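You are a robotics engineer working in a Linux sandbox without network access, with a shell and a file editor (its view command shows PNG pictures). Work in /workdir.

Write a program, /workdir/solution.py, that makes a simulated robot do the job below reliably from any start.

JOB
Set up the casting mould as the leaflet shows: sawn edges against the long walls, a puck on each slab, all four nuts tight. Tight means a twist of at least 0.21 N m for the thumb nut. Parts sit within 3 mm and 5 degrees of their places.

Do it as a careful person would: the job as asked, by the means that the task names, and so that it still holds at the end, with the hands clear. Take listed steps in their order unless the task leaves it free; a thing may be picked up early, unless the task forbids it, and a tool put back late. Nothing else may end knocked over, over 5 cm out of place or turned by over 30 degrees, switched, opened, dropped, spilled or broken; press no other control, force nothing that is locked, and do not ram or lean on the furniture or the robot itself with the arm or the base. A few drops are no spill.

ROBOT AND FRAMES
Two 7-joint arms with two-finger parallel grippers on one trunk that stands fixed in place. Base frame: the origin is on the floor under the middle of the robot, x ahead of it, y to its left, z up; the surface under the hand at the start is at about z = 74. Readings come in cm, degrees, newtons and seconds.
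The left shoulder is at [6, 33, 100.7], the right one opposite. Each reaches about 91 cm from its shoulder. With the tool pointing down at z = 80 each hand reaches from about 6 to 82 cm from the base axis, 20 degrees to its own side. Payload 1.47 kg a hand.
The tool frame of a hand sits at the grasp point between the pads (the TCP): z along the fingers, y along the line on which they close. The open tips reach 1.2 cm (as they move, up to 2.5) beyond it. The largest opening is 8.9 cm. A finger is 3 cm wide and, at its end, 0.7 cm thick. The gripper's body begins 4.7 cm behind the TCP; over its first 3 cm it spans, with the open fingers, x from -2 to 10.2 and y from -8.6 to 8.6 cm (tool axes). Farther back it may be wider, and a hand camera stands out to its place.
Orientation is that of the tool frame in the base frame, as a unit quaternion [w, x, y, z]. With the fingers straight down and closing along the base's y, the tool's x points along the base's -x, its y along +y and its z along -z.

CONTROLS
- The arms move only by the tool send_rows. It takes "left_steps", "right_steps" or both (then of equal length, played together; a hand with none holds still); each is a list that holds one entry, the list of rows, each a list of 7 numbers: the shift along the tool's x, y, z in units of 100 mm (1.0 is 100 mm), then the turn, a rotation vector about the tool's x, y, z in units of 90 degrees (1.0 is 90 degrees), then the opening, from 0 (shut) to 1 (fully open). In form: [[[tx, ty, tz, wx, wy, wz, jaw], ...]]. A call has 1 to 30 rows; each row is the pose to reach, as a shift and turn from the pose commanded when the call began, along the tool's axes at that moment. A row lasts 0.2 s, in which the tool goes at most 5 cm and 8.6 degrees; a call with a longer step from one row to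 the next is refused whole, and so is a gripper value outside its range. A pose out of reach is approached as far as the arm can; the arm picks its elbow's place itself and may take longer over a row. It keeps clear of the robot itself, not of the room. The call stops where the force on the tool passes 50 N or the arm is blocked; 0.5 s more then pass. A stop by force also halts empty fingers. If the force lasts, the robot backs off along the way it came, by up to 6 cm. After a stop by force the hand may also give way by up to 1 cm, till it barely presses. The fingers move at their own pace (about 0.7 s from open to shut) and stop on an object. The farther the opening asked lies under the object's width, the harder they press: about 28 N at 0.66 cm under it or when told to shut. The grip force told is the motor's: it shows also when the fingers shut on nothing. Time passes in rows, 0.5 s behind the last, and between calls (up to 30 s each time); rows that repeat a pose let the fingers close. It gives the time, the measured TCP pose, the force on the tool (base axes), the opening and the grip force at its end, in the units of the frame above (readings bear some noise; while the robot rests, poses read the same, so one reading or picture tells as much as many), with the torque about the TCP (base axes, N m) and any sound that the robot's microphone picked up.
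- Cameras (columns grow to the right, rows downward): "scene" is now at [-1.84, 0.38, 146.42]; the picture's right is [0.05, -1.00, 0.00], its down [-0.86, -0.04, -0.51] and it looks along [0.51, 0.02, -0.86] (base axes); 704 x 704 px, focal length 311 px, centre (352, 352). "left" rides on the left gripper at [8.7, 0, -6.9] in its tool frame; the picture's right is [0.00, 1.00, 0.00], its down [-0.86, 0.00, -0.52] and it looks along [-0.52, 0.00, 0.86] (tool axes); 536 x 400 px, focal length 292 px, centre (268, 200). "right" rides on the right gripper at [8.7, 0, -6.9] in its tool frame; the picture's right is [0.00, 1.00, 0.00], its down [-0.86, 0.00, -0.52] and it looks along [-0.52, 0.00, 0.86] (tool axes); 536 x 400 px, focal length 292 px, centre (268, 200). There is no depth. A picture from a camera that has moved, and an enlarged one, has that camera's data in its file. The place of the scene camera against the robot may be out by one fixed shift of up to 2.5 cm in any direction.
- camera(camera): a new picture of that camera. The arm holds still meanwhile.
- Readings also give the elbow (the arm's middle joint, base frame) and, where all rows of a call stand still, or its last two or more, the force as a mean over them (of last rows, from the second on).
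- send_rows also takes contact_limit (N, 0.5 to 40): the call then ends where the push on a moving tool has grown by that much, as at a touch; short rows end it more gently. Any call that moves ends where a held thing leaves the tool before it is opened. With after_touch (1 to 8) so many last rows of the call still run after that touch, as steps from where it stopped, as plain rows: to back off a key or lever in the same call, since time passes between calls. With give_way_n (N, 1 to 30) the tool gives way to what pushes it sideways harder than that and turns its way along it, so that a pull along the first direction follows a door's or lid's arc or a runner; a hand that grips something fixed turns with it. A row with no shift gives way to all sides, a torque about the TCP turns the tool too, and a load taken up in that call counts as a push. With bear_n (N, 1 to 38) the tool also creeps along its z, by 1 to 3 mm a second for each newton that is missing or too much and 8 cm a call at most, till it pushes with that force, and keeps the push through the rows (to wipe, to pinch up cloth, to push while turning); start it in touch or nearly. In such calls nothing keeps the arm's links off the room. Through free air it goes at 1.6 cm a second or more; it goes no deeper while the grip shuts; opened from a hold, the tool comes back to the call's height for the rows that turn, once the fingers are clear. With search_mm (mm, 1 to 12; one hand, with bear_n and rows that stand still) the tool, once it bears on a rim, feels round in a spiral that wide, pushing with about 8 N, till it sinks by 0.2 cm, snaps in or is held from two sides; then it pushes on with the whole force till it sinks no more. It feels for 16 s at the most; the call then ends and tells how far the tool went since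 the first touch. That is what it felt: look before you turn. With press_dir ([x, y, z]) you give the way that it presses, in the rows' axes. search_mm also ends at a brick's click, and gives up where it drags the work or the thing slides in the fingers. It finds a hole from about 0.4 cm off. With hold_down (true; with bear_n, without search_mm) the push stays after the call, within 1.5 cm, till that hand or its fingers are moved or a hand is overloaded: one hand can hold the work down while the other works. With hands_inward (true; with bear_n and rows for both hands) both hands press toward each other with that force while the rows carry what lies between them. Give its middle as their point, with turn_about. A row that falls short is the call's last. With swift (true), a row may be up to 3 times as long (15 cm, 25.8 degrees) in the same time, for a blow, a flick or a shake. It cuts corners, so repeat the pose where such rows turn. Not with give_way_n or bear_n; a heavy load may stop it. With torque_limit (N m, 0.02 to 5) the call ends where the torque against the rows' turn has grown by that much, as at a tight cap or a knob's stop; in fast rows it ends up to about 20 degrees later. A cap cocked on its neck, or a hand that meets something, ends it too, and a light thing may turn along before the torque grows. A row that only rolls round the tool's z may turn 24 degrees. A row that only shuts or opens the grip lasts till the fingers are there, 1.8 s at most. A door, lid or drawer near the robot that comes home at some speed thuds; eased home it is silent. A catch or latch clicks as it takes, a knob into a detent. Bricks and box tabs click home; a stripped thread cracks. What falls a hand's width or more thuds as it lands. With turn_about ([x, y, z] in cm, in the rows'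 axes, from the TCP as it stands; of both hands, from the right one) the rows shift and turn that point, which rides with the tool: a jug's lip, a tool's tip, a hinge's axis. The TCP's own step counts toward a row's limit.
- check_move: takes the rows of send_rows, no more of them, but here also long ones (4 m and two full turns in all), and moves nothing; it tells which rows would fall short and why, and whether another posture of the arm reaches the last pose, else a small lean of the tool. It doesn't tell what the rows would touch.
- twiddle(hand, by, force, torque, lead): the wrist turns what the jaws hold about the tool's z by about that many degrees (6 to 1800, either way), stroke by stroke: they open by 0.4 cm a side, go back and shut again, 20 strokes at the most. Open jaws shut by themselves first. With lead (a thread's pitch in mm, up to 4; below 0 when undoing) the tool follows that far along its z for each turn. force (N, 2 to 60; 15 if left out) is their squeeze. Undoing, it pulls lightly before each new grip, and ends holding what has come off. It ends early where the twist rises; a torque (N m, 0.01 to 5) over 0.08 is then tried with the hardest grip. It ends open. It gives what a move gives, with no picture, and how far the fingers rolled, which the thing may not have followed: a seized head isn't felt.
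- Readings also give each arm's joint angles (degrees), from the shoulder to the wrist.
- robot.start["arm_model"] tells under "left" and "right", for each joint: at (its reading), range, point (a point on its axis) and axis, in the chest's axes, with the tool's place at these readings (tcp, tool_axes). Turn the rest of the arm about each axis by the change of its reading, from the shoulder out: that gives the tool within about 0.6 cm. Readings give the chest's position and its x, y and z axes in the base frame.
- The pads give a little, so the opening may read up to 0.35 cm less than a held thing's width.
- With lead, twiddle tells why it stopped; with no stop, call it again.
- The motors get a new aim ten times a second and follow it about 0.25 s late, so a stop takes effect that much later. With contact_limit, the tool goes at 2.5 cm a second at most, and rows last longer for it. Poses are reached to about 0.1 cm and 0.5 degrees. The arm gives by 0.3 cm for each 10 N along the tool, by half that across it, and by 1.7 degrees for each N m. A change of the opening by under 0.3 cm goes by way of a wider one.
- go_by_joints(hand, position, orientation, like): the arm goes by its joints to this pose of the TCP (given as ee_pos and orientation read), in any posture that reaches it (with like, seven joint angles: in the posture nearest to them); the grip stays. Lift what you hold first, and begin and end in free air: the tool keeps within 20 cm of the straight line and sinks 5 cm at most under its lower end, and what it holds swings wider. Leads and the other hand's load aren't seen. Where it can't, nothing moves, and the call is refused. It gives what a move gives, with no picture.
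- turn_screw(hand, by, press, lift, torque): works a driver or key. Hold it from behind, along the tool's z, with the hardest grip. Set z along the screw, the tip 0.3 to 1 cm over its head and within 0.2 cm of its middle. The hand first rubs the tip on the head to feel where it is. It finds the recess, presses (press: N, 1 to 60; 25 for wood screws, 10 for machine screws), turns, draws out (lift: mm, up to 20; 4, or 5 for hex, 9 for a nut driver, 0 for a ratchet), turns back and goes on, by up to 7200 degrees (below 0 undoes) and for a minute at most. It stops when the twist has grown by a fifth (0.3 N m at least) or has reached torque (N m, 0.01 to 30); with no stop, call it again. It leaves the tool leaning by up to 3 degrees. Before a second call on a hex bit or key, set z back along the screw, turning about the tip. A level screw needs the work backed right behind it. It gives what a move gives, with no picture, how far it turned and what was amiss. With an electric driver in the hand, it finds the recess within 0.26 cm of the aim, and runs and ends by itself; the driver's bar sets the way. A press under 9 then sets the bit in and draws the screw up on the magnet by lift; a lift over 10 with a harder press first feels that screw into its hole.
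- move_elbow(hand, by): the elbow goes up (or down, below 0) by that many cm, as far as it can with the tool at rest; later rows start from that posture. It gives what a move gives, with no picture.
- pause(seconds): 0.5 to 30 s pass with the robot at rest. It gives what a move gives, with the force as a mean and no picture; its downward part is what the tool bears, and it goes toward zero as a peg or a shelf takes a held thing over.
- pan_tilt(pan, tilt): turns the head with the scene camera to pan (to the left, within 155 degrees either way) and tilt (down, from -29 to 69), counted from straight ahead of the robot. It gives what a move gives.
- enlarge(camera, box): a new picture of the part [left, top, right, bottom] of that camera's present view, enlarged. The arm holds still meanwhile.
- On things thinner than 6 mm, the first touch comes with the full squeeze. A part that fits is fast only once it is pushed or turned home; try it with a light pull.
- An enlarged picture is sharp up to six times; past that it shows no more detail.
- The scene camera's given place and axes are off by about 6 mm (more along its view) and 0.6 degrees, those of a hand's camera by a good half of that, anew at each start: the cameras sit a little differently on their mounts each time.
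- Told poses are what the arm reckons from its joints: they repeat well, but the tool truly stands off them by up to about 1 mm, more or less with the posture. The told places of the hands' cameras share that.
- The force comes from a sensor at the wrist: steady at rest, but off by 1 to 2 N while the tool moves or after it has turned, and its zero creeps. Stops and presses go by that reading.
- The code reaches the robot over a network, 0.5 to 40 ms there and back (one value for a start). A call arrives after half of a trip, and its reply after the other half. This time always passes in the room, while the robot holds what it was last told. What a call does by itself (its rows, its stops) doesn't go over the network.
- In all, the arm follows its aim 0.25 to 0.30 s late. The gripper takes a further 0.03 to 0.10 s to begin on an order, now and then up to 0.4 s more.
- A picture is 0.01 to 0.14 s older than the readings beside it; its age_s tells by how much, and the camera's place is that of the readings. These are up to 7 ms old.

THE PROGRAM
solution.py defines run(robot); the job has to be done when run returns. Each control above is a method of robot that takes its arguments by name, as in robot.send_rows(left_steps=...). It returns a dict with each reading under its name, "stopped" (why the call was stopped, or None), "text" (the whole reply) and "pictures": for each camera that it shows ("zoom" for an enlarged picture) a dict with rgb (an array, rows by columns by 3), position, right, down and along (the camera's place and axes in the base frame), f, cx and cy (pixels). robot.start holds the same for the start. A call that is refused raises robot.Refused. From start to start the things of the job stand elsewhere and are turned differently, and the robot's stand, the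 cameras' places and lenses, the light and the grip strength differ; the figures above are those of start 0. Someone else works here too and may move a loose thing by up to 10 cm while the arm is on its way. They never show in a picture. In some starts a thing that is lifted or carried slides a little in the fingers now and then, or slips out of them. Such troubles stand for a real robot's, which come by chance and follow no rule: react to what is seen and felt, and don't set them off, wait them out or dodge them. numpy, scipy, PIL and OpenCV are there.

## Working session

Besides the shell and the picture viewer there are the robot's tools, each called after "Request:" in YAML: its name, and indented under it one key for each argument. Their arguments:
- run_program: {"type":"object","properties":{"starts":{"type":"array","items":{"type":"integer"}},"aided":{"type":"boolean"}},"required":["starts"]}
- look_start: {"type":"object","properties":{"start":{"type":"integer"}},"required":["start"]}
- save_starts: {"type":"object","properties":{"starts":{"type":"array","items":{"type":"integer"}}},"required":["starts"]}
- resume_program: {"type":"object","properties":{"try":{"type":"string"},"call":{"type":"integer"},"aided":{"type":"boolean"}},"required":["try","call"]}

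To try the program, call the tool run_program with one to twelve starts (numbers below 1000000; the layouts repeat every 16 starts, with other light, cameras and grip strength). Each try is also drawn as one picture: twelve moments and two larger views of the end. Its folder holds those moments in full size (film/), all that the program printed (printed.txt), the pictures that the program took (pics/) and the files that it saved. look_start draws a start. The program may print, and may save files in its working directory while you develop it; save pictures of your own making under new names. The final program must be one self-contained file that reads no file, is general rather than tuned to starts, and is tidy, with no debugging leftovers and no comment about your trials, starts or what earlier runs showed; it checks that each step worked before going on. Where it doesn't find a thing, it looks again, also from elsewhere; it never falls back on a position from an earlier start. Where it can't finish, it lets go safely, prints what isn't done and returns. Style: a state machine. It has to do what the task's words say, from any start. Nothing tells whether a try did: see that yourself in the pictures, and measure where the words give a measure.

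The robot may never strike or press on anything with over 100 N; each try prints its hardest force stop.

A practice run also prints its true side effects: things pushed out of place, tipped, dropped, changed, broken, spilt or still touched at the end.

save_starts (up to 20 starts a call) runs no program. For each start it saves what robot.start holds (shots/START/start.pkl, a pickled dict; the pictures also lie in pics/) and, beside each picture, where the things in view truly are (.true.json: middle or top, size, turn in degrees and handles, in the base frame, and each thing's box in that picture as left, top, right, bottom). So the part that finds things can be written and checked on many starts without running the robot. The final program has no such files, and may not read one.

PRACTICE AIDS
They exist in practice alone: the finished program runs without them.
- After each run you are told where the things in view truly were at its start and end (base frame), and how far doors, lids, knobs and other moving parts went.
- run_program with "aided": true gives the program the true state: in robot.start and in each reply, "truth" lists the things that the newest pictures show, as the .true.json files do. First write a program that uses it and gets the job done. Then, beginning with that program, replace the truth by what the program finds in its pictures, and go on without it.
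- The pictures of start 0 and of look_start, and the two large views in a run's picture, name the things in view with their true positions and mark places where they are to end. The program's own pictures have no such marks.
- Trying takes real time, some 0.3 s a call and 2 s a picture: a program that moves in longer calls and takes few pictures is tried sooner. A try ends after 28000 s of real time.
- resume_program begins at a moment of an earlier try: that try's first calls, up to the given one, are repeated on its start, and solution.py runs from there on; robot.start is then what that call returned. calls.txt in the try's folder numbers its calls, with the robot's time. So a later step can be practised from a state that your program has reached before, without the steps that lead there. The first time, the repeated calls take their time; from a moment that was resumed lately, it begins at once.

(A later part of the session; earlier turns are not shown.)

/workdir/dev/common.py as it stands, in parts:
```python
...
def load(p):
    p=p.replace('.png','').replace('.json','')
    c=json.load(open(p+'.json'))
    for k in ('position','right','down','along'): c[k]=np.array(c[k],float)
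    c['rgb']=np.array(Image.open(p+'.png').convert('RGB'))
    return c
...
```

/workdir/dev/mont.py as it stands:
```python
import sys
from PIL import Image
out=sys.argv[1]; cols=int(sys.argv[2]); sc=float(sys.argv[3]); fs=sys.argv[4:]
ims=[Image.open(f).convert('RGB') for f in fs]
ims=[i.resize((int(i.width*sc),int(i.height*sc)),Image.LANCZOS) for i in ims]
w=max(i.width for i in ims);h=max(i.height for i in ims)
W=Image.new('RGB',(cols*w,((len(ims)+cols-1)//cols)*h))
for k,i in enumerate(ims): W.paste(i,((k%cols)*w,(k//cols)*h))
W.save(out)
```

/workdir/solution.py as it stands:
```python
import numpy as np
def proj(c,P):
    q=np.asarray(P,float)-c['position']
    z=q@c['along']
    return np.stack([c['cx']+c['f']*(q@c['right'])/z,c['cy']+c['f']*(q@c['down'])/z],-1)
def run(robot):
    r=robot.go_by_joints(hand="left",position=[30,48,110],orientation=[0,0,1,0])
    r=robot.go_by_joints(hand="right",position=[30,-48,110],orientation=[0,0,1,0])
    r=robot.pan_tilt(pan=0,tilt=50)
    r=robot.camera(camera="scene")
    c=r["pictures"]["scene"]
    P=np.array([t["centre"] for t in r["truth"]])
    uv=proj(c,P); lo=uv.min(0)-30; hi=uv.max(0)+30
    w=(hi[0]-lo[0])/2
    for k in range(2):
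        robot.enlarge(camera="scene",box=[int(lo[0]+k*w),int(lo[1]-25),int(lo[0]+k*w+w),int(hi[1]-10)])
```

Request:
run_program:
  starts: [1,2,3,4,5,6]
  aided: true

```text
start 1: the program ran to its end; ended at 4 s after 6 calls; force stops 0; side effects: none; picture: runs/003_start1/film.png
truly, at the start (base frame, cm): long mould wall middle [70.5, 47.5, 77.1], turned -180.0 degrees; long mould wall middle [70.5, 41.8, 77.1], turned -180.0 degrees; short mould wall middle [78.5, -28.8, 77.1], turned -90.0 degrees; short mould wall middle [69.6, -40.3, 75.7], turned -98.0 degrees; short mould wall middle [58.1, -33.6, 77.1], turned 80.0 degrees; red live-edge slab middle [63.0, -14.2, 76.3], turned 0.0 degrees; hold-down puck middle [63.2, 11.5, 76.2], turned -86.0 degrees; yellow live-edge slab middle [56.3, -24.6, 76.3], turned 162.0 degrees; hold-down puck middle [55.3, 4.1, 76.2], turned -73.0 degrees; yellow live-edge slab middle [78.0, -14.2, 76.3], turned 0.0 degrees; hold-down puck middle [62.0, -1.1, 76.2], turned -7.0 degrees; red live-edge slab middle [78.0, -21.7, 76.3], turned 0.0 degrees; hold-down puck middle [62.2, -7.3, 76.2], turned -118.0 degrees; clamp bar middle [76.0, 35.5, 77.0], turned -90.0 degrees; clamp bar middle [71.0, 25.7, 76.5], turned -85.0 degrees; thumb nut middle [62.8, 36.6, 76.5], turned -68.0 degrees
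truly, at the end (base frame, cm): long mould wall middle [70.5, 47.5, 77.1], turned -180.0 degrees; long mould wall middle [70.5, 41.8, 77.1], turned -180.0 degrees; short mould wall middle [78.5, -28.8, 77.1], turned -90.0 degrees; short mould wall middle [69.6, -40.3, 75.7], turned -98.0 degrees; short mould wall middle [58.1, -33.6, 77.1], turned 80.0 degrees; red live-edge slab middle [63.0, -14.2, 76.3], turned 0.0 degrees; hold-down puck middle [63.2, 11.5, 76.2], turned -86.0 degrees; yellow live-edge slab middle [56.3, -24.6, 76.3], turned 162.0 degrees; hold-down puck middle [55.3, 4.1, 76.2], turned -73.0 degrees; yellow live-edge slab middle [78.0, -14.2, 76.3], turned 0.0 degrees; hold-down puck middle [62.0, -1.1, 76.2], turned -7.0 degrees; red live-edge slab middle [78.0, -21.7, 76.3], turned 0.0 degrees; hold-down puck middle [62.2, -7.3, 76.2], turned -118.0 degrees; clamp bar middle [76.0, 35.5, 77.0], turned -90.0 degrees; clamp bar middle [71.0, 25.7, 76.5], turned -85.0 degrees; thumb nut middle [62.8, 36.6, 76.5], turned -68.0 degrees

start 2: the program ran to its end; ended at 5 s after 6 calls; force stops 0; side effects: none; picture: runs/003_start2/film.png
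truly, at the start (base frame, cm): long mould wall middle [60.9, 52.6, 76.7], turned -16.0 degrees; long mould wall middle [65.5, 41.8, 77.1], turned -180.0 degrees; short mould wall middle [73.5, -28.8, 77.1], turned -90.0 degrees; short mould wall middle [73.6, -38.3, 74.5], turned -88.0 degrees; short mould wall middle [56.2, -35.5, 77.1], turned -101.0 degrees; red live-edge slab middle [58.0, -14.2, 76.3], turned 0.0 degrees; hold-down puck middle [47.8, 8.7, 74.8], turned -52.0 degrees; yellow live-edge slab middle [58.0, -21.7, 76.3], turned 0.0 degrees; hold-down puck middle [57.6, 0.9, 76.2], turned -127.0 degrees; yellow live-edge slab middle [73.0, -14.2, 76.3], turned 0.0 degrees; hold-down puck middle [47.8, -2.4, 75.3], turned 11.0 degrees; red live-edge slab middle [73.0, -21.7, 76.3], turned 0.0 degrees; hold-down puck middle [50.8, -6.5, 76.2], turned 178.0 degrees; clamp bar middle [71.0, 35.5, 77.0], turned -90.0 degrees; clamp bar middle [71.0, 29.5, 77.0], turned -90.0 degrees; thumb nut middle [46.9, 32.6, 75.1], turned -80.0 degrees
truly, at the end (base frame, cm): long mould wall middle [60.9, 52.6, 76.7], turned -16.0 degrees; long mould wall middle [65.5, 41.8, 77.1], turned -180.0 degrees; short mould wall middle [73.5, -28.8, 77.1], turned -90.0 degrees; short mould wall middle [73.6, -38.3, 74.5], turned -88.0 degrees; short mould wall middle [56.2, -35.5, 77.1], turned -101.0 degrees; red live-edge slab middle [58.0, -14.2, 76.3], turned 0.0 degrees; hold-down puck middle [47.8, 8.7, 74.8], turned -52.0 degrees; yellow live-edge slab middle [58.0, -21.7, 76.3], turned 0.0 degrees; hold-down puck middle [57.6, 0.9, 76.2], turned -127.0 degrees; yellow live-edge slab middle [73.0, -14.2, 76.3], turned 0.0 degrees; hold-down puck middle [47.8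, -2.4, 75.3], turned 11.0 degrees; red live-edge slab middle [73.0, -21.7, 76.3], turned 0.0 degrees; hold-down puck middle [50.8, -6.5, 76.2], turned 178.0 degrees; clamp bar middle [71.0, 35.5, 77.0], turned -90.0 degrees; clamp bar middle [71.0, 29.5, 77.0], turned -90.0 degrees; thumb nut middle [46.9, 32.6, 75.1], turned -80.0 degrees

start 3: the program ran to its end; ended at 5 s after 6 calls; force stops 0; side effects: none; picture: runs/003_start3/film.png
truly, at the start (base frame, cm): long mould wall middle [70.2, 55.4, 75.7], turned 5.0 degrees; long mould wall middle [66.2, 44.6, 77.1], turned 11.0 degrees; short mould wall middle [78.5, -28.8, 77.1], turned -90.0 degrees; short mould wall middle [75.6, -40.9, 75.7], turned -111.0 degrees; short mould wall middle [58.7, -36.0, 77.1], turned -91.0 degrees; red live-edge slab middle [63.0, -14.2, 76.3], turned 0.0 degrees; hold-down puck middle [54.4, 12.3, 76.2], turned -150.0 degrees; yellow live-edge slab middle [59.1, -23.7, 76.3], turned 176.0 degrees; hold-down puck middle [60.8, 8.1, 76.2], turned 47.0 degrees; yellow live-edge slab middle [81.9, -12.9, 76.3], turned -167.0 degrees; hold-down puck middle [58.2, 3.0, 76.2], turned -162.0 degrees; red live-edge slab middle [78.0, -21.7, 76.3], turned 0.0 degrees; hold-down puck middle [51.7, -4.5, 75.2], turned 77.0 degrees; clamp bar middle [76.0, 35.5, 77.0], turned -90.0 degrees; clamp bar middle [76.0, 29.5, 77.0], turned -90.0 degrees; thumb nut middle [62.8, 36.5, 76.5], turned 97.0 degrees
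truly, at the end (base frame, cm): long mould wall middle [70.2, 55.4, 75.7], turned 5.0 degrees; long mould wall middle [66.2, 44.6, 77.1], turned 11.0 degrees; short mould wall middle [78.5, -28.8, 77.1], turned -90.0 degrees; short mould wall middle [75.6, -40.9, 75.7], turned -111.0 degrees; short mould wall middle [58.7, -36.0, 77.1], turned -91.0 degrees; red live-edge slab middle [63.0, -14.2, 76.3], turned 0.0 degrees; hold-down puck middle [54.4, 12.3, 76.2], turned -150.0 degrees; yellow live-edge slab middle [59.1, -23.7, 76.3], turned 176.0 degrees; hold-down puck middle [60.8, 8.1, 76.2], turned 47.0 degrees; yellow live-edge slab middle [81.9, -12.9, 76.3], turned -167.0 degrees; hold-down puck middle [58.2, 3.0, 76.2], turned -162.0 degrees; red live-edge slab middle [78.0, -21.7, 76.3], turned 0.0 degrees; hold-down puck middle [51.7, -4.5, 75.2], turned 77.0 degrees; clamp bar middle [76.0, 35.5, 77.0], turned -90.0 degrees; clamp bar middle [76.0, 29.5, 77.0], turned -90.0 degrees; thumb nut middle [62.8, 36.5, 76.5], turned 97.0 degrees

start 4: the program ran to its end; ended at 6 s after 6 calls; force stops 0; side effects: none; picture: runs/003_start4/film.png
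truly, at the start (base frame, cm): long mould wall middle [61.7, 52.5, 76.8], turned -21.0 degrees; long mould wall middle [65.5, 41.8, 77.1], turned -180.0 degrees; short mould wall middle [67.4, -36.2, 77.1], turned 174.0 degrees; short mould wall middle [78.1, -41.8, 75.7], turned -129.0 degrees; short mould wall middle [56.0, -37.1, 77.0], turned 27.0 degrees; red live-edge slab middle [58.0, -14.2, 76.3], turned 0.0 degrees; hold-down puck middle [55.5, 6.1, 76.2], turned -8.0 degrees; yellow live-edge slab middle [56.6, -20.4, 76.3], turned 179.0 degrees; hold-down puck middle [55.4, 1.6, 76.2], turned -152.0 degrees; yellow live-edge slab middle [73.0, -14.2, 76.3], turned 0.0 degrees; hold-down puck middle [50.6, -1.3, 76.2], turned 42.0 degrees; red live-edge slab middle [78.9, -27.8, 76.3], turned -83.0 degrees; hold-down puck middle [55.5, -6.9, 76.2], turned -56.0 degrees; clamp bar middle [71.0, 35.5, 77.0], turned -90.0 degrees; clamp bar middle [69.5, 25.4, 76.5], turned -85.0 degrees; thumb nut middle [52.1, 31.8, 76.5], turned -60.0 degrees
truly, at the end (base frame, cm): long mould wall middle [61.7, 52.5, 76.8], turned -21.0 degrees; long mould wall middle [65.5, 41.8, 77.1], turned -180.0 degrees; short mould wall middle [67.4, -36.2, 77.1], turned 174.0 degrees; short mould wall middle [78.1, -41.8, 75.7], turned -129.0 degrees; short mould wall middle [56.0, -37.1, 77.0], turned 27.0 degrees; red live-edge slab middle [58.0, -14.2, 76.3], turned 0.0 degrees; hold-down puck middle [55.5, 6.1, 76.2], turned -8.0 degrees; yellow live-edge slab middle [56.6, -20.4, 76.3], turned 179.0 degrees; hold-down puck middle [55.4, 1.6, 76.2], turned -152.0 degrees; yellow live-edge slab middle [73.0, -14.2, 76.3], turned 0.0 degrees; hold-down puck middle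 [50.6, -1.3, 76.2], turned 42.0 degrees; red live-edge slab middle [78.9, -27.8, 76.3], turned -83.0 degrees; hold-down puck middle [55.5, -6.9, 76.2], turned -56.0 degrees; clamp bar middle [71.0, 35.5, 77.0], turned -90.0 degrees; clamp bar middle [69.5, 25.4, 76.5], turned -85.0 degrees; thumb nut middle [52.1, 31.8, 76.5], turned -60.0 degrees

start 5: the program ran to its end; ended at 5 s after 6 calls; force stops 0; side effects: none; picture: runs/003_start5/film.png
truly, at the start (base frame, cm): long mould wall middle [67.6, 45.1, 75.2], turned -175.0 degrees; long mould wall middle [67.5, 33.0, 77.1], turned 2.0 degrees; short mould wall middle [73.5, -38.8, 77.1], turned -90.0 degrees; short mould wall middle [60.3, -49.5, 75.4], turned 90.0 degrees; short mould wall middle [52.8, -44.7, 77.1], turned -164.0 degrees; red live-edge slab middle [58.0, -24.2, 76.3], turned 0.0 degrees; hold-down puck middle [58.3, 1.3, 76.2], turned -59.0 degrees; yellow live-edge slab middle [58.0, -31.7, 76.3], turned 0.0 degrees; hold-down puck middle [52.4, -1.0, 76.2], turned -146.0 degrees; yellow live-edge slab middle [73.0, -24.2, 76.3], turned 0.0 degrees; hold-down puck middle [51.9, -9.4, 76.2], turned -90.0 degrees; red live-edge slab middle [76.5, -32.4, 76.3], turned -8.0 degrees; hold-down puck middle [47.0, -19.1, 74.8], turned -28.0 degrees; clamp bar middle [71.0, 25.5, 77.0], turned -90.0 degrees; clamp bar middle [71.0, 19.5, 77.0], turned -90.0 degrees; thumb nut middle [47.1, 29.7, 75.1], turned 110.0 degrees
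truly, at the end (base frame, cm): long mould wall middle [67.6, 45.1, 75.2], turned -175.0 degrees; long mould wall middle [67.5, 33.0, 77.1], turned 2.0 degrees; short mould wall middle [73.5, -38.8, 77.1], turned -90.0 degrees; short mould wall middle [60.3, -49.5, 75.4], turned 90.0 degrees; short mould wall middle [52.8, -44.7, 77.1], turned -164.0 degrees; red live-edge slab middle [58.0, -24.2, 76.3], turned 0.0 degrees; hold-down puck middle [58.3, 1.3, 76.2], turned -59.0 degrees; yellow live-edge slab middle [58.0, -31.7, 76.3], turned 0.0 degrees; hold-down puck middle [52.4, -1.0, 76.2], turned -146.0 degrees; yellow live-edge slab middle [73.0, -24.2, 76.3], turned 0.0 degrees; hold-down puck middle [51.9, -9.4, 76.2], turned -90.0 degrees; red live-edge slab middle [76.5, -32.4, 76.3], turned -8.0 degrees; hold-down puck middle [47.0, -19.1, 74.8], turned -28.0 degrees; clamp bar middle [71.0, 25.5, 77.0], turned -90.0 degrees; clamp bar middle [71.0, 19.5, 77.0], turned -90.0 degrees; thumb nut middle [47.1, 29.7, 75.1], turned 110.0 degrees

start 6: the program ran to its end; ended at 4 s after 6 calls; force stops 0; side effects: none; picture: runs/003_start6/film.png
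truly, at the start (base frame, cm): long mould wall middle [73.8, 50.3, 75.2], turned 175.0 degrees; long mould wall middle [70.5, 36.8, 77.1], turned 180.0 degrees; short mould wall middle [78.5, -33.8, 77.1], turned -90.0 degrees; short mould wall middle [81.2, -44.4, 74.5], turned 106.0 degrees; short mould wall middle [67.9, -44.0, 76.7], turned -180.0 degrees; red live-edge slab middle [67.9, -18.6, 76.3], turned 178.0 degrees; hold-down puck middle [59.9, 3.7, 76.2], turned -41.0 degrees; yellow live-edge slab middle [58.7, -31.5, 76.3], turned 175.0 degrees; hold-down puck middle [55.0, 1.9, 76.2], turned -151.0 degrees; yellow live-edge slab middle [82.1, -18.2, 76.3], turned -179.0 degrees; hold-down puck middle [55.5, -8.3, 76.2], turned 89.0 degrees; red live-edge slab middle [78.0, -26.7, 76.3], turned 0.0 degrees; hold-down puck middle [54.3, -12.3, 76.2], turned -101.0 degrees; clamp bar middle [76.0, 30.5, 77.0], turned -90.0 degrees; clamp bar middle [76.0, 24.5, 77.0], turned -90.0 degrees; thumb nut middle [52.1, 30.0, 75.3], turned 92.0 degrees
truly, at the end (base frame, cm): long mould wall middle [73.8, 50.3, 75.2], turned 175.0 degrees; long mould wall middle [70.5, 36.8, 77.1], turned 180.0 degrees; short mould wall middle [78.5, -33.8, 77.1], turned -90.0 degrees; short mould wall middle [81.2, -44.4, 74.5], turned 106.0 degrees; short mould wall middle [67.9, -44.0, 76.7], turned -180.0 degrees; red live-edge slab middle [67.9, -18.6, 76.3], turned 178.0 degrees; hold-down puck middle [59.9, 3.7, 76.2], turned -41.0 degrees; yellow live-edge slab middle [58.7, -31.5, 76.3], turned 175.0 degrees; hold-down puck middle [55.0, 1.9, 76.2], turned -151.0 degrees; yellow live-edge slab middle [82.1, -18.2, 76.3], turned -179.0 degrees; hold-down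 puck middle [55.5, -8.3, 76.2], turned 89.0 degrees; red live-edge slab middle [78.0, -26.7, 76.3], turned 0.0 degrees; hold-down puck middle [54.3, -12.3, 76.2], turned -101.0 degrees; clamp bar middle [76.0, 30.5, 77.0], turned -90.0 degrees; clamp bar middle [76.0, 24.5, 77.0], turned -90.0 degrees; thumb nut middle [52.1, 30.0, 75.3], turned 92.0 degrees
```

```bash
ls /workdir/runs
```

```text
002_start0
003_start1
003_start2
003_start3
003_start4
003_start5
003_start6
```

```bash
cd /workdir; python3 dev/mont.py m.png 4 0.7 runs/003_start[1-6]/pics/*zoom.png
```

```text
(no output)
```

View /workdir/m.png

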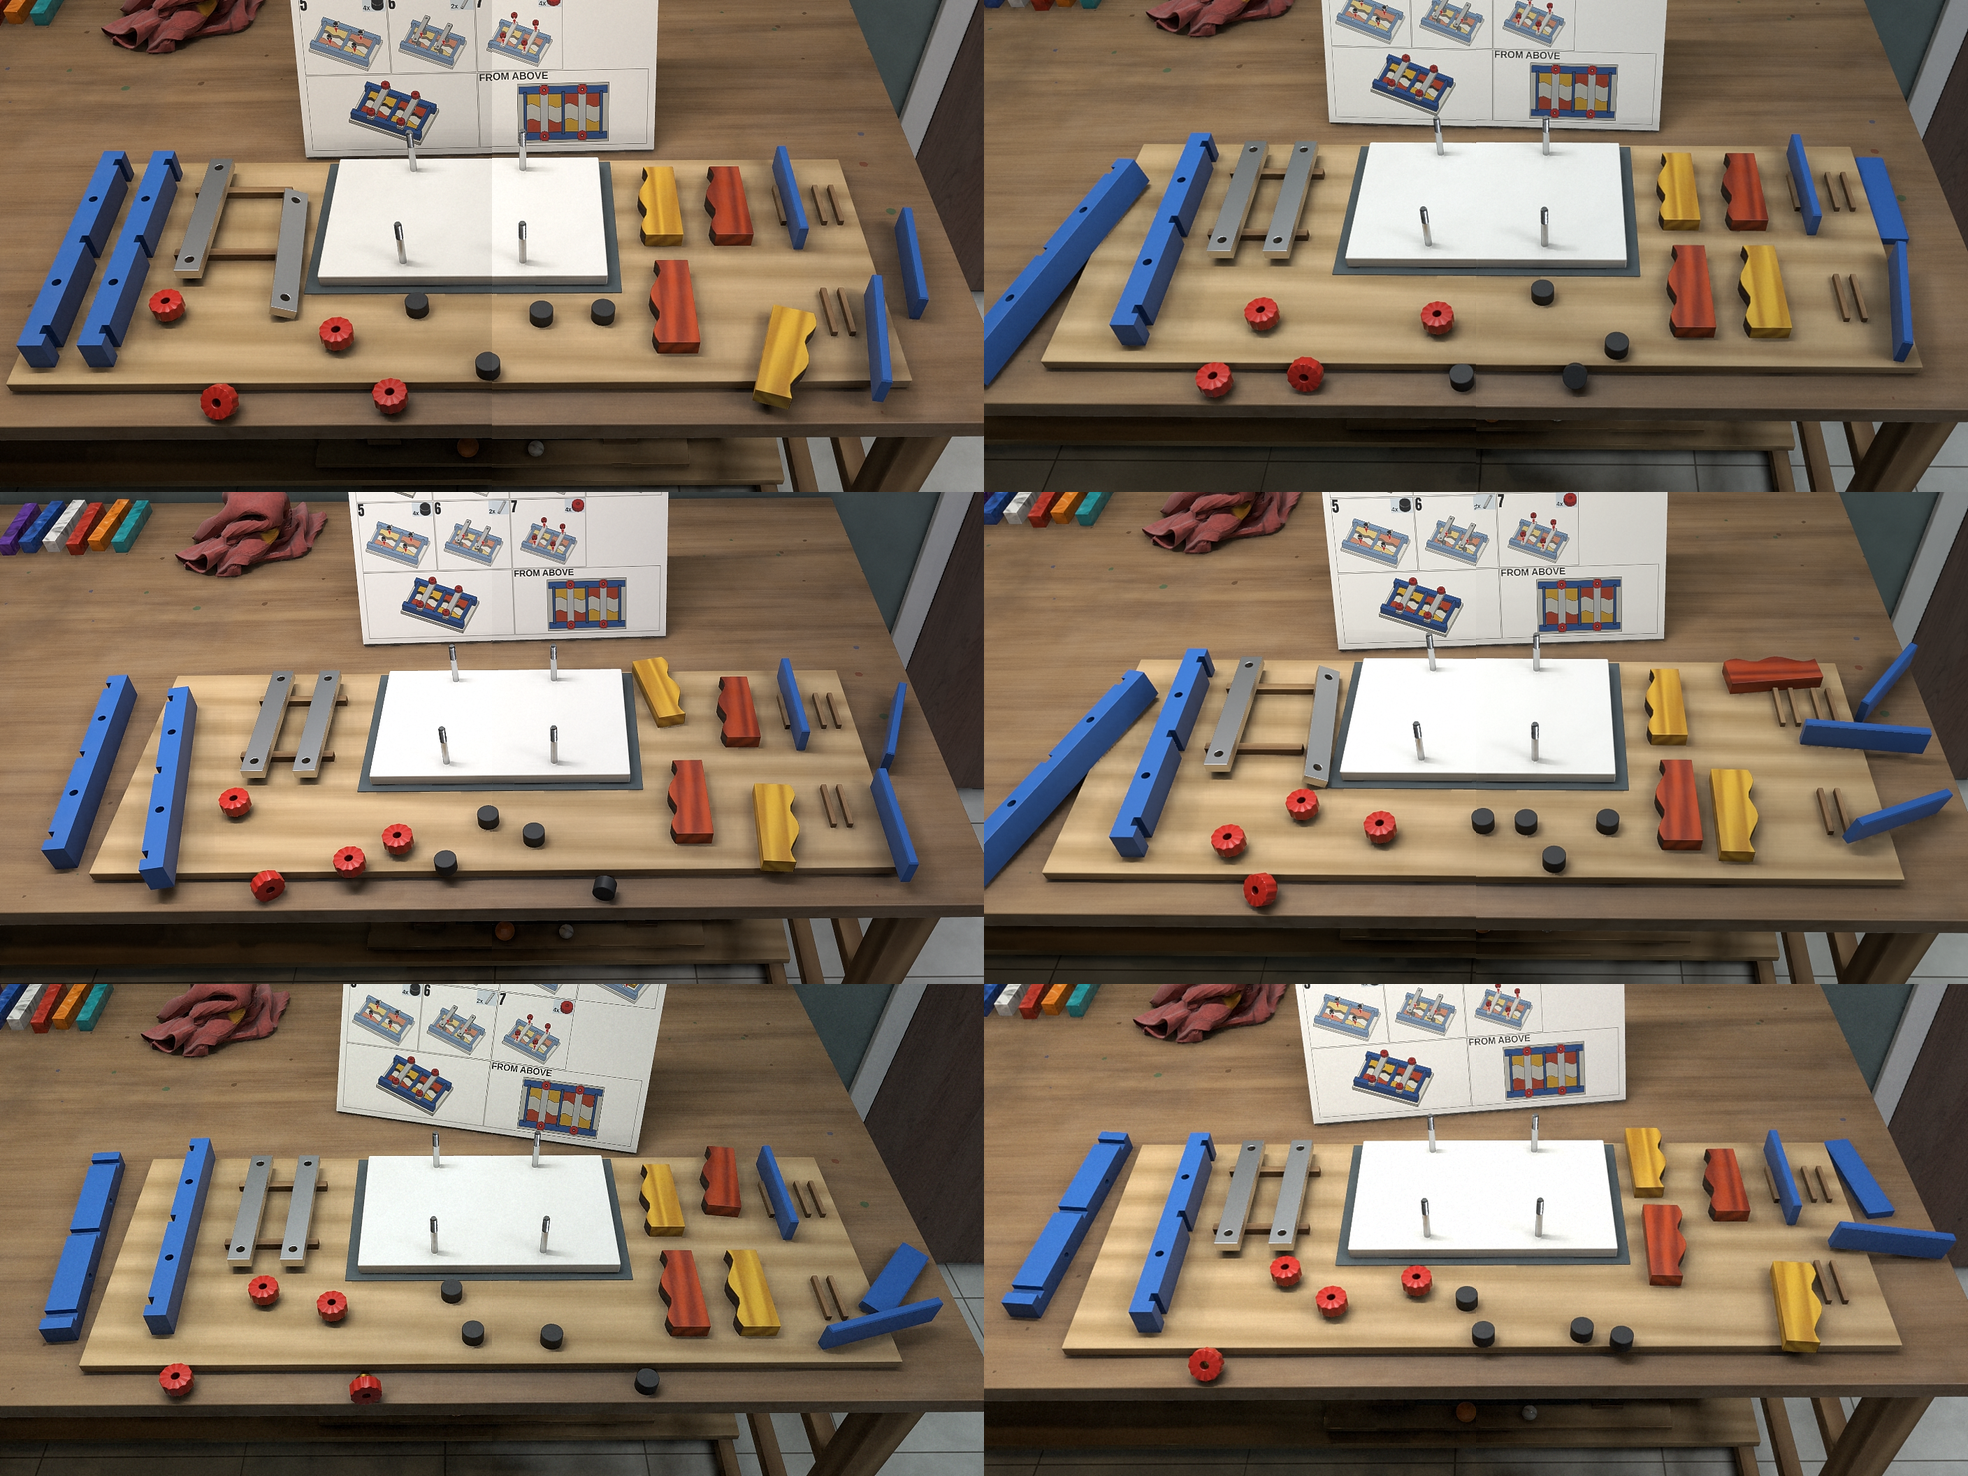

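```bash
cd /workdir/dev; python3 - <<'E'
import pickle,numpy as np
from scipy.spatial.transform import Rotation as Ro
np.set_printoptions(precision=3,suppress=True,linewidth=150)
for s in (0,1,9):
  d=pickle.load(open(f'../shots/{s}/start.pkl','rb'))
  for h in ('left','right'):
    m=d['arm_model'][h]; R=np.eye(3);p=np.zeros(3)
    out=[]
    for i in range(7):
        a=np.array(m['axis'][i]);q=np.array(m['point'][i])
        out.append(np.r_[R@q+p,R@a])
        r=Ro.from_rotvec(-a*np.radians(m['at'][i])).as_matrix()
        p=p+R@(q-r@q);R=R@r
    if s==0: print(h);print(np.array(out))
    print(R@np.array(m['tcp'])+p,(R@np.array(m['tool_axes']).T).T.ravel())
for s in range(16):
  d=pickle.load(open(f'../shots/{s}/start.pkl','rb'))
  o=[]
  for h in ('left','right'):
    c=d['pictures'][h];q=d[h+'_orientation'];R=Ro.from_quat(q[1:]+q[:1]).as_matrix()
    o+=[R.T@(c['position']-d[h+'_ee_pos']),R.T@c['along'],c['f']]
  print(s,d['left_ee_pos'],d['right_ee_pos'],d['chest position'][2],*o[:3],o[5],d['pictures']['scene']['f'])
E
```

```text
left
[[ 6.    33.     0.     0.     0.    -1.   ]
 [ 6.    33.     0.     0.     1.     0.   ]
 [ 5.998 33.003 29.303  0.     0.    -1.   ]
 [11.247 33.004 29.305  0.     1.    -0.   ]
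 [ 3.499 32.999 63.559  0.    -0.    -1.   ]
 [ 3.499 32.999 63.559  0.     1.    -0.   ]
 [-4.097 33.004 73.252  0.    -0.    -1.   ]]
[-4.097 33.01  88.232] [-1. -0. -0.  0. -1.  0. -0.  0.  1.]
right
[[  6.    -33.      0.      0.      0.      1.   ]
 [  6.    -33.      0.     -0.      1.      0.   ]
 [  6.    -32.999  29.302  -0.     -0.      1.   ]
 [ 11.246 -33.003  29.298  -0.      1.      0.   ]
 [  3.495 -33.009  63.551   0.     -0.      1.   ]
 [  3.495 -33.009  63.551  -0.      1.     -0.   ]
 [ -4.102 -33.007  73.251  -0.     -0.      1.   ]]
[ -4.107 -33.008  88.221] [-1. -0. -0.  0. -1. -0. -0. -0.  1.]
[-4.105 32.997 88.231] [-1.  0. -0. -0. -1.  0. -0.  0.  1.]
[ -4.113 -33.003  88.225] [-1. -0. -0.  0. -1. -0. -0. -0.  1.]
[-4.116 33.006 88.237] [-1. -0. -0.  0. -1.  0. -0.  0.  1.]
[ -4.094 -32.999  88.241] [-1.  0.  0. -0. -1.  0.  0.  0.  1.]
0 [43.87, 14.84, 104.96] [42.84, -17.5, 100.42] 100.71 [ 8.7    0.127 -6.97 ] [-0.518 -0.002  0.855] 292.0 292.0 311.2
1 [40.39, 22.64, 106.05] [38.4, -7.65, 107.09] 100.69 [ 8.56   0.147 -6.96 ] [-0.517  0.001  0.856] 292.0 292.0 336.4
2 [47.58, 30.84, 103.36] [43.7, -15.22, 102.27] 100.7 [ 8.751 -0.1   -6.971] [-0.517 -0.001  0.856] 292.0 292.0 341.2
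3 [41.2, 21.11, 108.06] [45.14, -10.16, 99.93] 100.7 [ 8.87  -0.062 -6.97 ] [-0.516  0.002  0.857] 292.0 292.0 269.2
4 [39.97, 23.36, 110.14] [48.9, -9.03, 107.51] 100.71 [ 8.804 -0.102 -6.942] [-0.519 -0.     0.855] 292.0 292.0 332.7
5 [35.72, 16.1, 109.66] [41.18, -21.11, 102.11] 100.71 [ 8.834 -0.056 -6.952] [-0.517  0.002  0.856] 292.0 292.0 270.9
6 [39.82, 23.55, 109.05] [37.52, -11.01, 108.25] 100.71 [ 8.86  0.08 -6.91] [-0.517 -0.     0.856] 292.0 292.0 311.3
7 [42.65, 17.95, 101.04] [43.31, -16.28, 107.4] 100.7 [ 8.67   0.148 -6.959] [-0.519 -0.003  0.855] 292.0 292.0 268.4
8 [42.19, 19.03, 101.27] [43.17, -16.64, 104.24] 100.68 [ 8.52 -0.08 -6.96] [-0.517  0.002  0.856] 292.0 292.0 278.7
9 [41.8, 19.9, 106.27] [41.8, -19.95, 105.05] 100.72 [ 8.83 -0.02 -6.96] [-0.517 -0.     0.856] 292.0 292.0 316.4
10 [38.41, 7.58, 106.52] [42.07, -27.72, 107.33] 100.7 [ 8.684  0.18  -6.943] [-0.517  0.001  0.856] 292.0 292.0 355.3
11 [40.53, 22.35, 105.15] [43.21, -16.62, 104.76] 100.69 [ 8.88   0.078 -6.95 ] [-0.517 -0.     0.856] 292.0 292.0 331.9
12 [38.07, 9.17, 110.1] [39.65, -23.82, 107.37] 100.7 [ 8.506  0.103 -6.957] [-0.518  0.001  0.856] 292.0 292.0 277.5
13 [38.11, 26.17, 110.49] [45.54, -8.28, 104.0] 100.71 [ 8.78   0.026 -6.97 ] [-0.517 -0.     0.856] 292.0 292.0 298.7
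14 [44.1, 14.1, 105.97] [48.69, -21.89, 100.42] 100.71 [ 8.854 -0.034 -6.972] [-0.519 -0.002  0.855] 292.0 292.0 351.8
15 [35.61, 16.27, 110.22] [43.03, -17.02, 103.82] 100.69 [ 8.714  0.18  -6.933] [-0.518  0.     0.855] 292.0 292.0 354.8
```

```bash
cd /workdir/dev; cat > xlib.py <<'E'
import numpy as np, time, pickle
from scipy.spatial.transform import Rotation as Ro
np.set_printoptions(precision=2,suppress=True,linewidth=150)
def rot(axis,deg): return Ro.from_rotvec(np.radians(deg)*np.array(axis,float)).as_matrix()
DOWN=np.diag([-1.,1,-1])
def att(yaw=0,lean=0):
    # lean>0: camera side goes up
    return rot([0,0,1],yaw)@DOWN@rot([0,1,0],lean)
class Arm:
    def __init__(s,robot,name):
        s.robot=robot;s.name=name;s.read(robot.start);s.cp=s.p.copy();s.cR=s.R.copy();s.jaw=min(1,s.gap/8.88)
    def read(s,r):
        n=s.name
        s.p=np.array(r[n+'_ee_pos']);q=r[n+'_orientation'];s.R=Ro.from_quat(list(q[1:])+[q[0]]).as_matrix()
        s.gap=r[n+'_finger_gap'];s.f=np.array(r[n+'_wrist_force']);s.t=np.array(r[n+'_torque']);s.q=np.array(r[n+'_joint angles']);s.gf=r[n+'_grip_force']
    def rows(s,p,R,jaw,n):
        d=s.cR.T@(p-s.cp)/10;w=np.degrees(Ro.from_matrix(s.cR.T@R).as_rotvec())/90
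        return [[*map(float,d*k/n),*map(float,w*k/n),float(jaw)] for k in range(1,n+1)]
    def move(s,p=None,R=None,jaw=None,step=4,hold=0,ang=8,**kw):
        p=s.cp if p is None else np.array(p,float);R=s.cR if R is None else R
        if jaw is not None: s.jaw=jaw
        n=int(max(1,np.ceil(np.linalg.norm(p-s.cp)/step),np.ceil(np.degrees(Ro.from_matrix(s.cR.T@R).magnitude())/ang)))
        rows=s.rows(p,R,s.jaw,n);rows+=[rows[-1]]*hold
        r=s.robot.send_rows(**{s.name+'_steps':[rows]},**kw);s.read(r)
        if r['stopped'] or 'bear_n' in kw: s.cp=s.p.copy();s.cR=s.R.copy();print('STOP',r['stopped'])
        else: s.cp=p.copy();s.cR=R.copy()
        return r
    def go(s,p,R,like=None):
        q=Ro.from_matrix(R).as_quat()
        kw={} if like is None else dict(like=list(map(float,like)))
        r=s.robot.go_by_joints(hand=s.name,position=list(map(float,p)),orientation=[float(q[3]),*map(float,q[:3])],**kw);s.read(r);s.cp=np.array(p,float);s.cR=R.copy()
        return r
    def show(s,t=''):
        print(t,s.name,'p',s.p,'dp',s.p-s.cp,'dR',np.degrees(Ro.from_matrix(s.R@s.cR.T).as_rotvec()),'f',s.f,'t',s.t,'gap',s.gap,s.gf)
E
cat xlib.py > ../solution.py; cat >> ../solution.py <<'E'
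def run(robot):
    L=Arm(robot,'left');R=Arm(robot,'right');log=[]
    t0=time.time()
    def pic(a,box=None):
        r=robot.camera(camera=a.name) if box is None else robot.enlarge(camera=a.name,box=box)
        c=dict(list(r['pictures'].values())[0]);c['tool']={x.name:(x.p,x.R,x.gap) for x in (L,R)};c['hand']=a.name;log.append(c)
    r=R.move([40,-30,95]);print(r['text'],r.keys(),time.time()-t0)
    for p,A in (([48,-24,84],att(0,-31)),([38,-24,86],att(180,31)),([53,-24,86],att(180,31)),([37,-34,86],att(180,31)),([50,-33,86],att(180,31)),([47,-3,92],att(180,31))):
        r=R.move(p,A,hold=1);R.show();pic(R)
    print(time.time()-t0)
    R.move([40,-35,100],att(180,0))
    for p,A in (([47,-3,92],att(180,31)),([50,-3,90],att(90,0)),([50,-3,90],att(0,0)),([42,31.8,92],att(90,31)),([45,35.5,83],att(90,31)),([34,35.5,83],att(90,31)),([45,21,85],att(90,31)),([28,12,83],att(90,31))):
        r=L.move([p[0],p[1],max(p[2],L.cp[2])],A);r=L.move(p,A,hold=1);L.show();pic(L)
    print(time.time()-t0)
    L.move([40,10,100],att(0,0))
    R.move([40,-25,96],att(270,90+20));R.show()
    for j in (1,.6,.3,0):
        L.move(jaw=j,hold=4);L.show();pic(R)
    pic(R,[200,150,336,350])
    L.move(R=att(90,0),hold=1);pic(R);pic(R,[200,150,336,350])
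    R.move([40,-35,100],att(180,0))
    print(time.time()-t0)
    L.move([51,-3,90],att(0,0))
    r=L.move([51,-3,81]);L.show()
    r=L.move([51,-3,77],step=.3,contact_limit=4);L.show();print(r['text'])
    r=L.move(hold=2);L.show()
    L.move([51,-3,81.5]);L.show()
    L.move([48,3.4,81.5]);L.show();pic(L)
    r=L.move([44,3.4,81.5],step=.2,contact_limit=15);L.show();print(r['text']);pic(L)
    L.move([48,3.4,81.5]);pic(L)
    L.move([48,3.4,95])
    print(time.time()-t0)
    pickle.dump(log,open('log.pkl','wb'))
E
```

```text
(no output)
```

Request:
run_program:
  starts: [0]

```text
start 0: the program ran to its end; ended at 80 s after 65 calls; force stops 1, the hardest at 50 N; side effects: none; picture: runs/004_start0/film.png
truly, at the start (base frame, cm): long mould wall middle [41.1, 44.8, 76.7], turned 142.0 degrees; long mould wall middle [45.5, 31.8, 77.1], turned -180.0 degrees; short mould wall middle [53.5, -38.8, 77.1], turned -90.0 degrees; short mould wall middle [58.9, -49.7, 76.6], turned 159.0 degrees; short mould wall middle [41.9, -49.3, 74.5], turned 99.0 degrees; red live-edge slab middle [38.0, -24.2, 76.3], turned 0.0 degrees; hold-down puck middle [29.1, -1.9, 76.2], turned -152.0 degrees; yellow live-edge slab middle [36.9, -34.3, 76.3], turned 6.0 degrees; hold-down puck middle [27.1, -6.6, 74.8], turned 43.0 degrees; yellow live-edge slab middle [53.0, -24.2, 76.3], turned 0.0 degrees; hold-down puck middle [27.7, -12.9, 74.8], turned -134.0 degrees; red live-edge slab middle [50.6, -32.7, 76.3], turned 12.0 degrees; hold-down puck middle [33.4, -14.6, 76.2], turned 94.0 degrees; clamp bar middle [42.9, 14.9, 76.0], turned -89.0 degrees; clamp bar middle [46.6, 20.0, 77.0], turned 92.0 degrees; thumb nut middle [39.3, 24.9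, 76.5], turned 174.0 degrees
truly, at the end (base frame, cm): long mould wall middle [41.1, 44.8, 76.7], turned 142.0 degrees; long mould wall middle [45.5, 31.8, 77.1], turned -180.0 degrees; short mould wall middle [53.5, -38.8, 77.1], turned -90.0 degrees; short mould wall middle [41.9, -49.3, 74.5], turned 99.0 degrees; red live-edge slab middle [37.5, -20.5, 76.3], turned -42.0 degrees; hold-down puck middle [29.1, -1.9, 76.2], turned -152.0 degrees; yellow live-edge slab middle [36.3, -36.4, 76.3], turned -15.0 degrees; hold-down puck middle [27.1, -6.6, 74.8], turned 43.0 degrees; yellow live-edge slab middle [53.0, -24.2, 76.3], turned 0.0 degrees; hold-down puck middle [27.7, -12.9, 74.8], turned -134.0 degrees; red live-edge slab middle [50.6, -32.7, 76.3], turned 12.0 degrees; hold-down puck middle [33.4, -14.6, 76.2], turned 94.0 degrees; clamp bar middle [42.9, 14.9, 76.0], turned -89.0 degrees; clamp bar middle [46.6, 20.0, 77.0], turned 92.0 degrees; thumb nut middle [39.3, 24.9, 76.5], turned 174.0 degrees; thumb nut middle [26.6, 14.5, 75.5], turned 80.0 degrees
r along as the tool got
 left p [51.11 -2.96 79.56] dp [0. 0. 0.] dR [0. 0. 0.] f [-0.1  0.1  0.3] t [-0.02  0.02  0.  ] gap 0.0 22.7
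time_s: 70.3
left_ee_pos: [51.11, -2.96, 79.56]
left_orientation: [0.001, 0.001, 1.0, -0.002]
left_wrist_force: [-0.1, 0.1, 0.3]
left_torque: [-0.02, 0.02, 0.0]
left_finger_gap: 0.0
left_grip_force: 22.7
left_joint angles: [-103.0, -43.2, 133.8, 99.9, 38.0, 53.6, -165.2]
left_elbow: [14.8, 11.71, 119.62]
right_ee_pos: [43.05, -27.07, 100.66]
right_orientation: [0.193, 0.958, -0.161, -0.141]
right_wrist_force: [0.7, 0.3, -0.9]
right_torque: [-0.08, 0.07, -0.06]
right_finger_gap: 8.88
right_grip_force: 0.0
right_joint angles: [-137.8, -36.0, 137.6, 78.4, -175.1, -94.8, -160.1]
right_elbow: [23.52, -22.0, 122.1]
left joints allow a turn about the tool's z of: [30.0, -350.0]
chest position: [0.01, -0.0, 100.71]
chest axes: [[1.0, 0.0, 0.0], [0.0, 1.0, 0.0], [0.0, 0.0, 1.0]]
head pan, tilt: [2.6, 59.0]
stops so far: 1, the hardest at 50 N
stopped in row 7 (left hand): the force on the tool changed by as much as was asked; the commanded pose now lies on the row's line, as far along as the tool got
 left p [51.01 -3.08 79.58] dp [-0.1  -0.12  0.02] dR [0. 0. 0.] f [0.1 0.1 0. ] t [-0.02  0.02 -0.01] gap 0.0 22.9
 left p [50.92 -3.04 81.43] dp [-0.08 -0.04 -0.07] dR [0. 0. 0.] f [-0.1  0.   0.1] t [ 0.01 -0.01 -0.01] gap 0.0 22.8
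 left p [47.9   3.31 81.5 ] dp [-0.1  -0.09  0.  ] dR [-0.23 -0.11 -0.  ] f [ 0.1 -0.1  0.1] t [ 0.03  0.02 -0.01] gap 0.0 22.8
 left p [44.3   3.29 81.77] dp [ 0.3  -0.11  0.27] dR [-0.12 -0.23  0.23] f [ 6.4 -0.3  1.5] t [0.01 0.04 0.01] gap 0.0 22.1
time_s: 77.8
left_ee_pos: [44.3, 3.29, 81.77]
left_orientation: [0.003, -0.001, 1.0, -0.003]
left_wrist_force: [6.4, -0.3, 1.5]
left_torque: [0.01, 0.04, 0.01]
left_finger_gap: 0.0
left_grip_force: 22.1
left_joint angles: [-87.7, -26.8, 123.3, 123.3, 32.1, 45.3, -164.9]
left_elbow: [9.79, 17.0, 125.49]
right_ee_pos: [43.06, -27.07, 100.66]
right_orientation: [0.193, 0.958, -0.161, -0.142]
right_wrist_force: [0.7, -0.2, -1.0]
right_torque: [-0.04, 0.08, -0.07]
right_finger_gap: 8.88
right_grip_force: 0.0
right_joint angles: [-137.8, -36.0, 137.5, 78.4, -175.0, -94.8, -160.1]
right_elbow: [23.52, -22.0, 122.1]
left joints allow a turn about the tool's z of: [20.0, -360.0]
chest position: [0.02, -0.0, 100.71]
chest axes: [[1.0, 0.0, -0.0001], [0.0, 1.0, 0.0], [0.0001, 0.0, 1.0]]
head pan, tilt: [2.6, 59.0]
stops so far: 1, the hardest at 50 N
133.36660242080688
```

```bash
cd /workdir; cat runs/004*/printed.txt | grep -v -e ^chest -e ^head -e elbow -e ^right_ ; ls runs/004*/ runs/004*/pics | tr '\n' ' '
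```

```text
time_s: 1.4
left_ee_pos: [43.88, 14.83, 104.97]
left_orientation: [0.0, -0.001, 1.0, 0.0]
left_wrist_force: [0.1, 0.1, -0.2]
left_torque: [0.0, 0.01, 0.0]
left_finger_gap: 8.88
left_grip_force: 0.0
left_joint angles: [40.3, -11.8, -13.2, 115.5, -2.8, 76.0, -151.9]
right joints allow a turn about the tool's z of: [360.0, -60.0]
 right p [ 48.05 -24.03  84.03] dp [ 0.05 -0.03  0.03] dR [ 0.06  0.15 -0.22] f [ 0.3 -0.2  0.5] t [0.01 0.04 0.03] gap 8.88 0.0
 right p [ 43.44 -23.96  84.85] dp [ 5.44  0.04 -1.15] dR [ 50.61  -0.22 -83.82] f [ 0.4 -0.2 -0.2] t [0.03 0.04 0.04] gap 8.88 0.1
 right p [ 45.76 -35.69  77.82] dp [ -7.24 -11.69  -8.18] dR [ 50.25   1.2  -84.47] f [-0.7 15.  18.3] t [ 0.09  1.   -0.58] gap 8.8 0.0
 right p [ 34.74 -21.81  80.16] dp [-2.26 12.19 -5.84] dR [ 50.72  -0.34 -83.83] f [ 0.3 -0.3 -0.4] t [0.03 0.   0.04] gap 8.88 0.0
STOP stopped in row 4 (right hand): the force on the tool passed its limit at 50 N (the readings are from after the stop); the commanded pose is now the measured one
 right p [ 36.01 -26.34  77.78] dp [0. 0. 0.] dR [0. 0. 0.] f [-0.4 -1.4  6. ] t [-0.04  0.26  0.02] gap 8.8 0.1
 right p [46.69 -2.9  92.03] dp [-0.31  0.1   0.03] dR [ 0.22 -0.58  0.06] f [ 0.5 -0.6 -0.6] t [0.07 0.03 0.05] gap 8.88 0.1
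34.127912282943726
 left p [46.97 -3.08 92.03] dp [-0.03 -0.08  0.03] dR [-0.22 -0.1  -0.06] f [-0.2 -0.9 -0.6] t [ 0.09 -0.04  0.12] gap 8.88 0.0
 left p [49.97 -3.02 90.01] dp [-0.03 -0.02  0.01] dR [ 0.08 -0.24  0.  ] f [ 0.  -0.9 -0.5] t [ 0.12 -0.02  0.03] gap 8.88 0.1
 left p [50.06 -3.01 90.08] dp [ 0.06 -0.01  0.08] dR [-0.23 -0.23  0.  ] f [ 0.  -0.2  0. ] t [0.04 0.01 0.01] gap 8.88 0.1
 left p [42.05 31.8  92.04] dp [0.05 0.   0.04] dR [-0.   -0.18 -0.03] f [-0.4 -0.6 -0.5] t [0.04 0.   0.06] gap 8.88 0.1
 left p [45.05 35.43 83.02] dp [ 0.05 -0.07  0.02] dR [-0.   -0.18 -0.03] f [-0.3 -0.6 -0.3] t [ 0.05 -0.01  0.07] gap 8.88 0.0
 left p [34.1  35.43 83.04] dp [ 0.1  -0.07  0.04] dR [-0.   -0.18 -0.03] f [-0.4 -0.5 -0.5] t [0.03 0.   0.06] gap 8.88 0.0
 left p [45.03 20.96 85.06] dp [ 0.03 -0.04  0.06] dR [-0.   -0.18 -0.03] f [-0.2 -0.6 -0.6] t [0.02 0.01 0.05] gap 8.88 0.1
 left p [28.04 11.96 82.99] dp [ 0.04 -0.04 -0.01] dR [-0.08 -0.1  -0.06] f [-0.4 -0.6 -0.4] t [0.05 0.   0.07] gap 8.88 0.0
80.10272884368896
 right p [ 41.34 -27.08  98.07] dp [ 1.34 -2.08  2.07] dR [-77.35  77.76 -62.89] f [ 0.5 -0.4 -0.7] t [ 0.03  0.02 -0.01] gap 8.88 0.0
 left p [ 40.02   9.97 100.03] dp [ 0.02 -0.03  0.03] dR [-0.11 -0.23  0.11] f [ 0.  -0.2 -0.4] t [0.03 0.   0.  ] gap 8.88 0.0
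 left p [ 40.02   9.97 100.03] dp [ 0.02 -0.03  0.03] dR [-0.11 -0.23  0.11] f [ 0.  -0.3 -0.3] t [0.04 0.   0.  ] gap 5.28 0.1
 left p [ 40.02   9.97 100.03] dp [ 0.02 -0.03  0.03] dR [-0.11 -0.23  0.  ] f [ 0.  -0.2 -0.2] t [0.04 0.   0.  ] gap 2.68 0.1
 left p [ 40.02   9.97 100.03] dp [ 0.02 -0.03  0.03] dR [-0.11 -0.23  0.11] f [ 0.1 -0.3 -0.3] t [0.05 0.02 0.  ] gap 0.0 23.2
104.28713583946228
 left p [51.08 -2.99 81.05] dp [0.08 0.01 0.05] dR [-0.23  0.   -0.11] f [ 0.  -0.2 -0.2] t [ 0.03 -0.01  0.01] gap 0.0 22.5
STOP stopped in row 7 (left hand): the force on the tool changed by as much as was asked; the commanded pose now lies on the row's line, as far along as the tool got
 left p [51.11 -2.96 79.56] dp [0. 0. 0.] dR [0. 0. 0.] f [-0.1  0.1  0.3] t [-0.02  0.02  0.  ] gap 0.0 22.7
time_s: 70.3
left_ee_pos: [51.11, -2.96, 79.56]
left_orientation: [0.001, 0.001, 1.0, -0.002]
left_wrist_force: [-0.1, 0.1, 0.3]
left_torque: [-0.02, 0.02, 0.0]
left_finger_gap: 0.0
left_grip_force: 22.7
left_joint angles: [-103.0, -43.2, 133.8, 99.9, 38.0, 53.6, -165.2]
left joints allow a turn about the tool's z of: [30.0, -350.0]
stops so far: 1, the hardest at 50 N
stopped in row 7 (left hand): the force on the tool changed by as much as was asked; the commanded pose now lies on the row's line, as far along as the tool got
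 left p [51.01 -3.08 79.58] dp [-0.1  -0.12  0.02] dR [0. 0. 0.] f [0.1 0.1 0. ] t [-0.02  0.02 -0.01] gap 0.0 22.9
 left p [50.92 -3.04 81.43] dp [-0.08 -0.04 -0.07] dR [0. 0. 0.] f [-0.1  0.   0.1] t [ 0.01 -0.01 -0.01] gap 0.0 22.8
 left p [47.9   3.31 81.5 ] dp [-0.1  -0.09  0.  ] dR [-0.23 -0.11 -0.  ] f [ 0.1 -0.1  0.1] t [ 0.03  0.02 -0.01] gap 0.0 22.8
 left p [44.3   3.29 81.77] dp [ 0.3  -0.11  0.27] dR [-0.12 -0.23  0.23] f [ 6.4 -0.3  1.5] t [0.01 0.04 0.01] gap 0.0 22.1
time_s: 77.8
left_ee_pos: [44.3, 3.29, 81.77]
left_orientation: [0.003, -0.001, 1.0, -0.003]
left_wrist_force: [6.4, -0.3, 1.5]
left_torque: [0.01, 0.04, 0.01]
left_finger_gap: 0.0
left_grip_force: 22.1
left_joint angles: [-87.7, -26.8, 123.3, 123.3, 32.1, 45.3, -164.9]
left joints allow a turn about the tool's z of: [20.0, -360.0]
stops so far: 1, the hardest at 50 N
133.36660242080688
runs/004_start0/: calls.txt film film.png log.pkl pics printed.txt solution.py  runs/004_start0/pics: 000_left.json 000_left.png 000_right.json 000_right.png 000_scene.json 000_scene.png 003_right.json 003_right.png 006_right.json 006_right.png 008_right.json 008_right.png 010_right.json 010_right.png 012_right.json 012_right.png 015_right.json 015_right.png 020_left.json 020_left.png 024_left.json 024_left.png 027_left.json 027_left.png 031_left.json 031_left.png 034_left.json 034_left.png 038_left.json 038_left.png 041_left.json 041_left.png 045_left.json 045_left.png 050_right.json 050_right.png 052_right.json 052_right.png 055_right.json 055_right.png 057_right.json 057_right.png 058_zoom.json 058_zoom.png 060_right.json 060_right.png 062_zoom.json 062_zoom.png 071_left.json 071_left.png 074_left.json 074_left.png 076_left.json 076_left.png 
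```

```bash
cd /workdir; p=runs/004_start0/pics; python3 dev/mont.py m.png 3 1.2 $p/071_left.png $p/076_left.png $p/020_left.png $p/024_left.png $p/027_left.png $p/031_left.png $p/034_left.png $p/041_left.png $p/045_left.png
```

```text
(no output)
```

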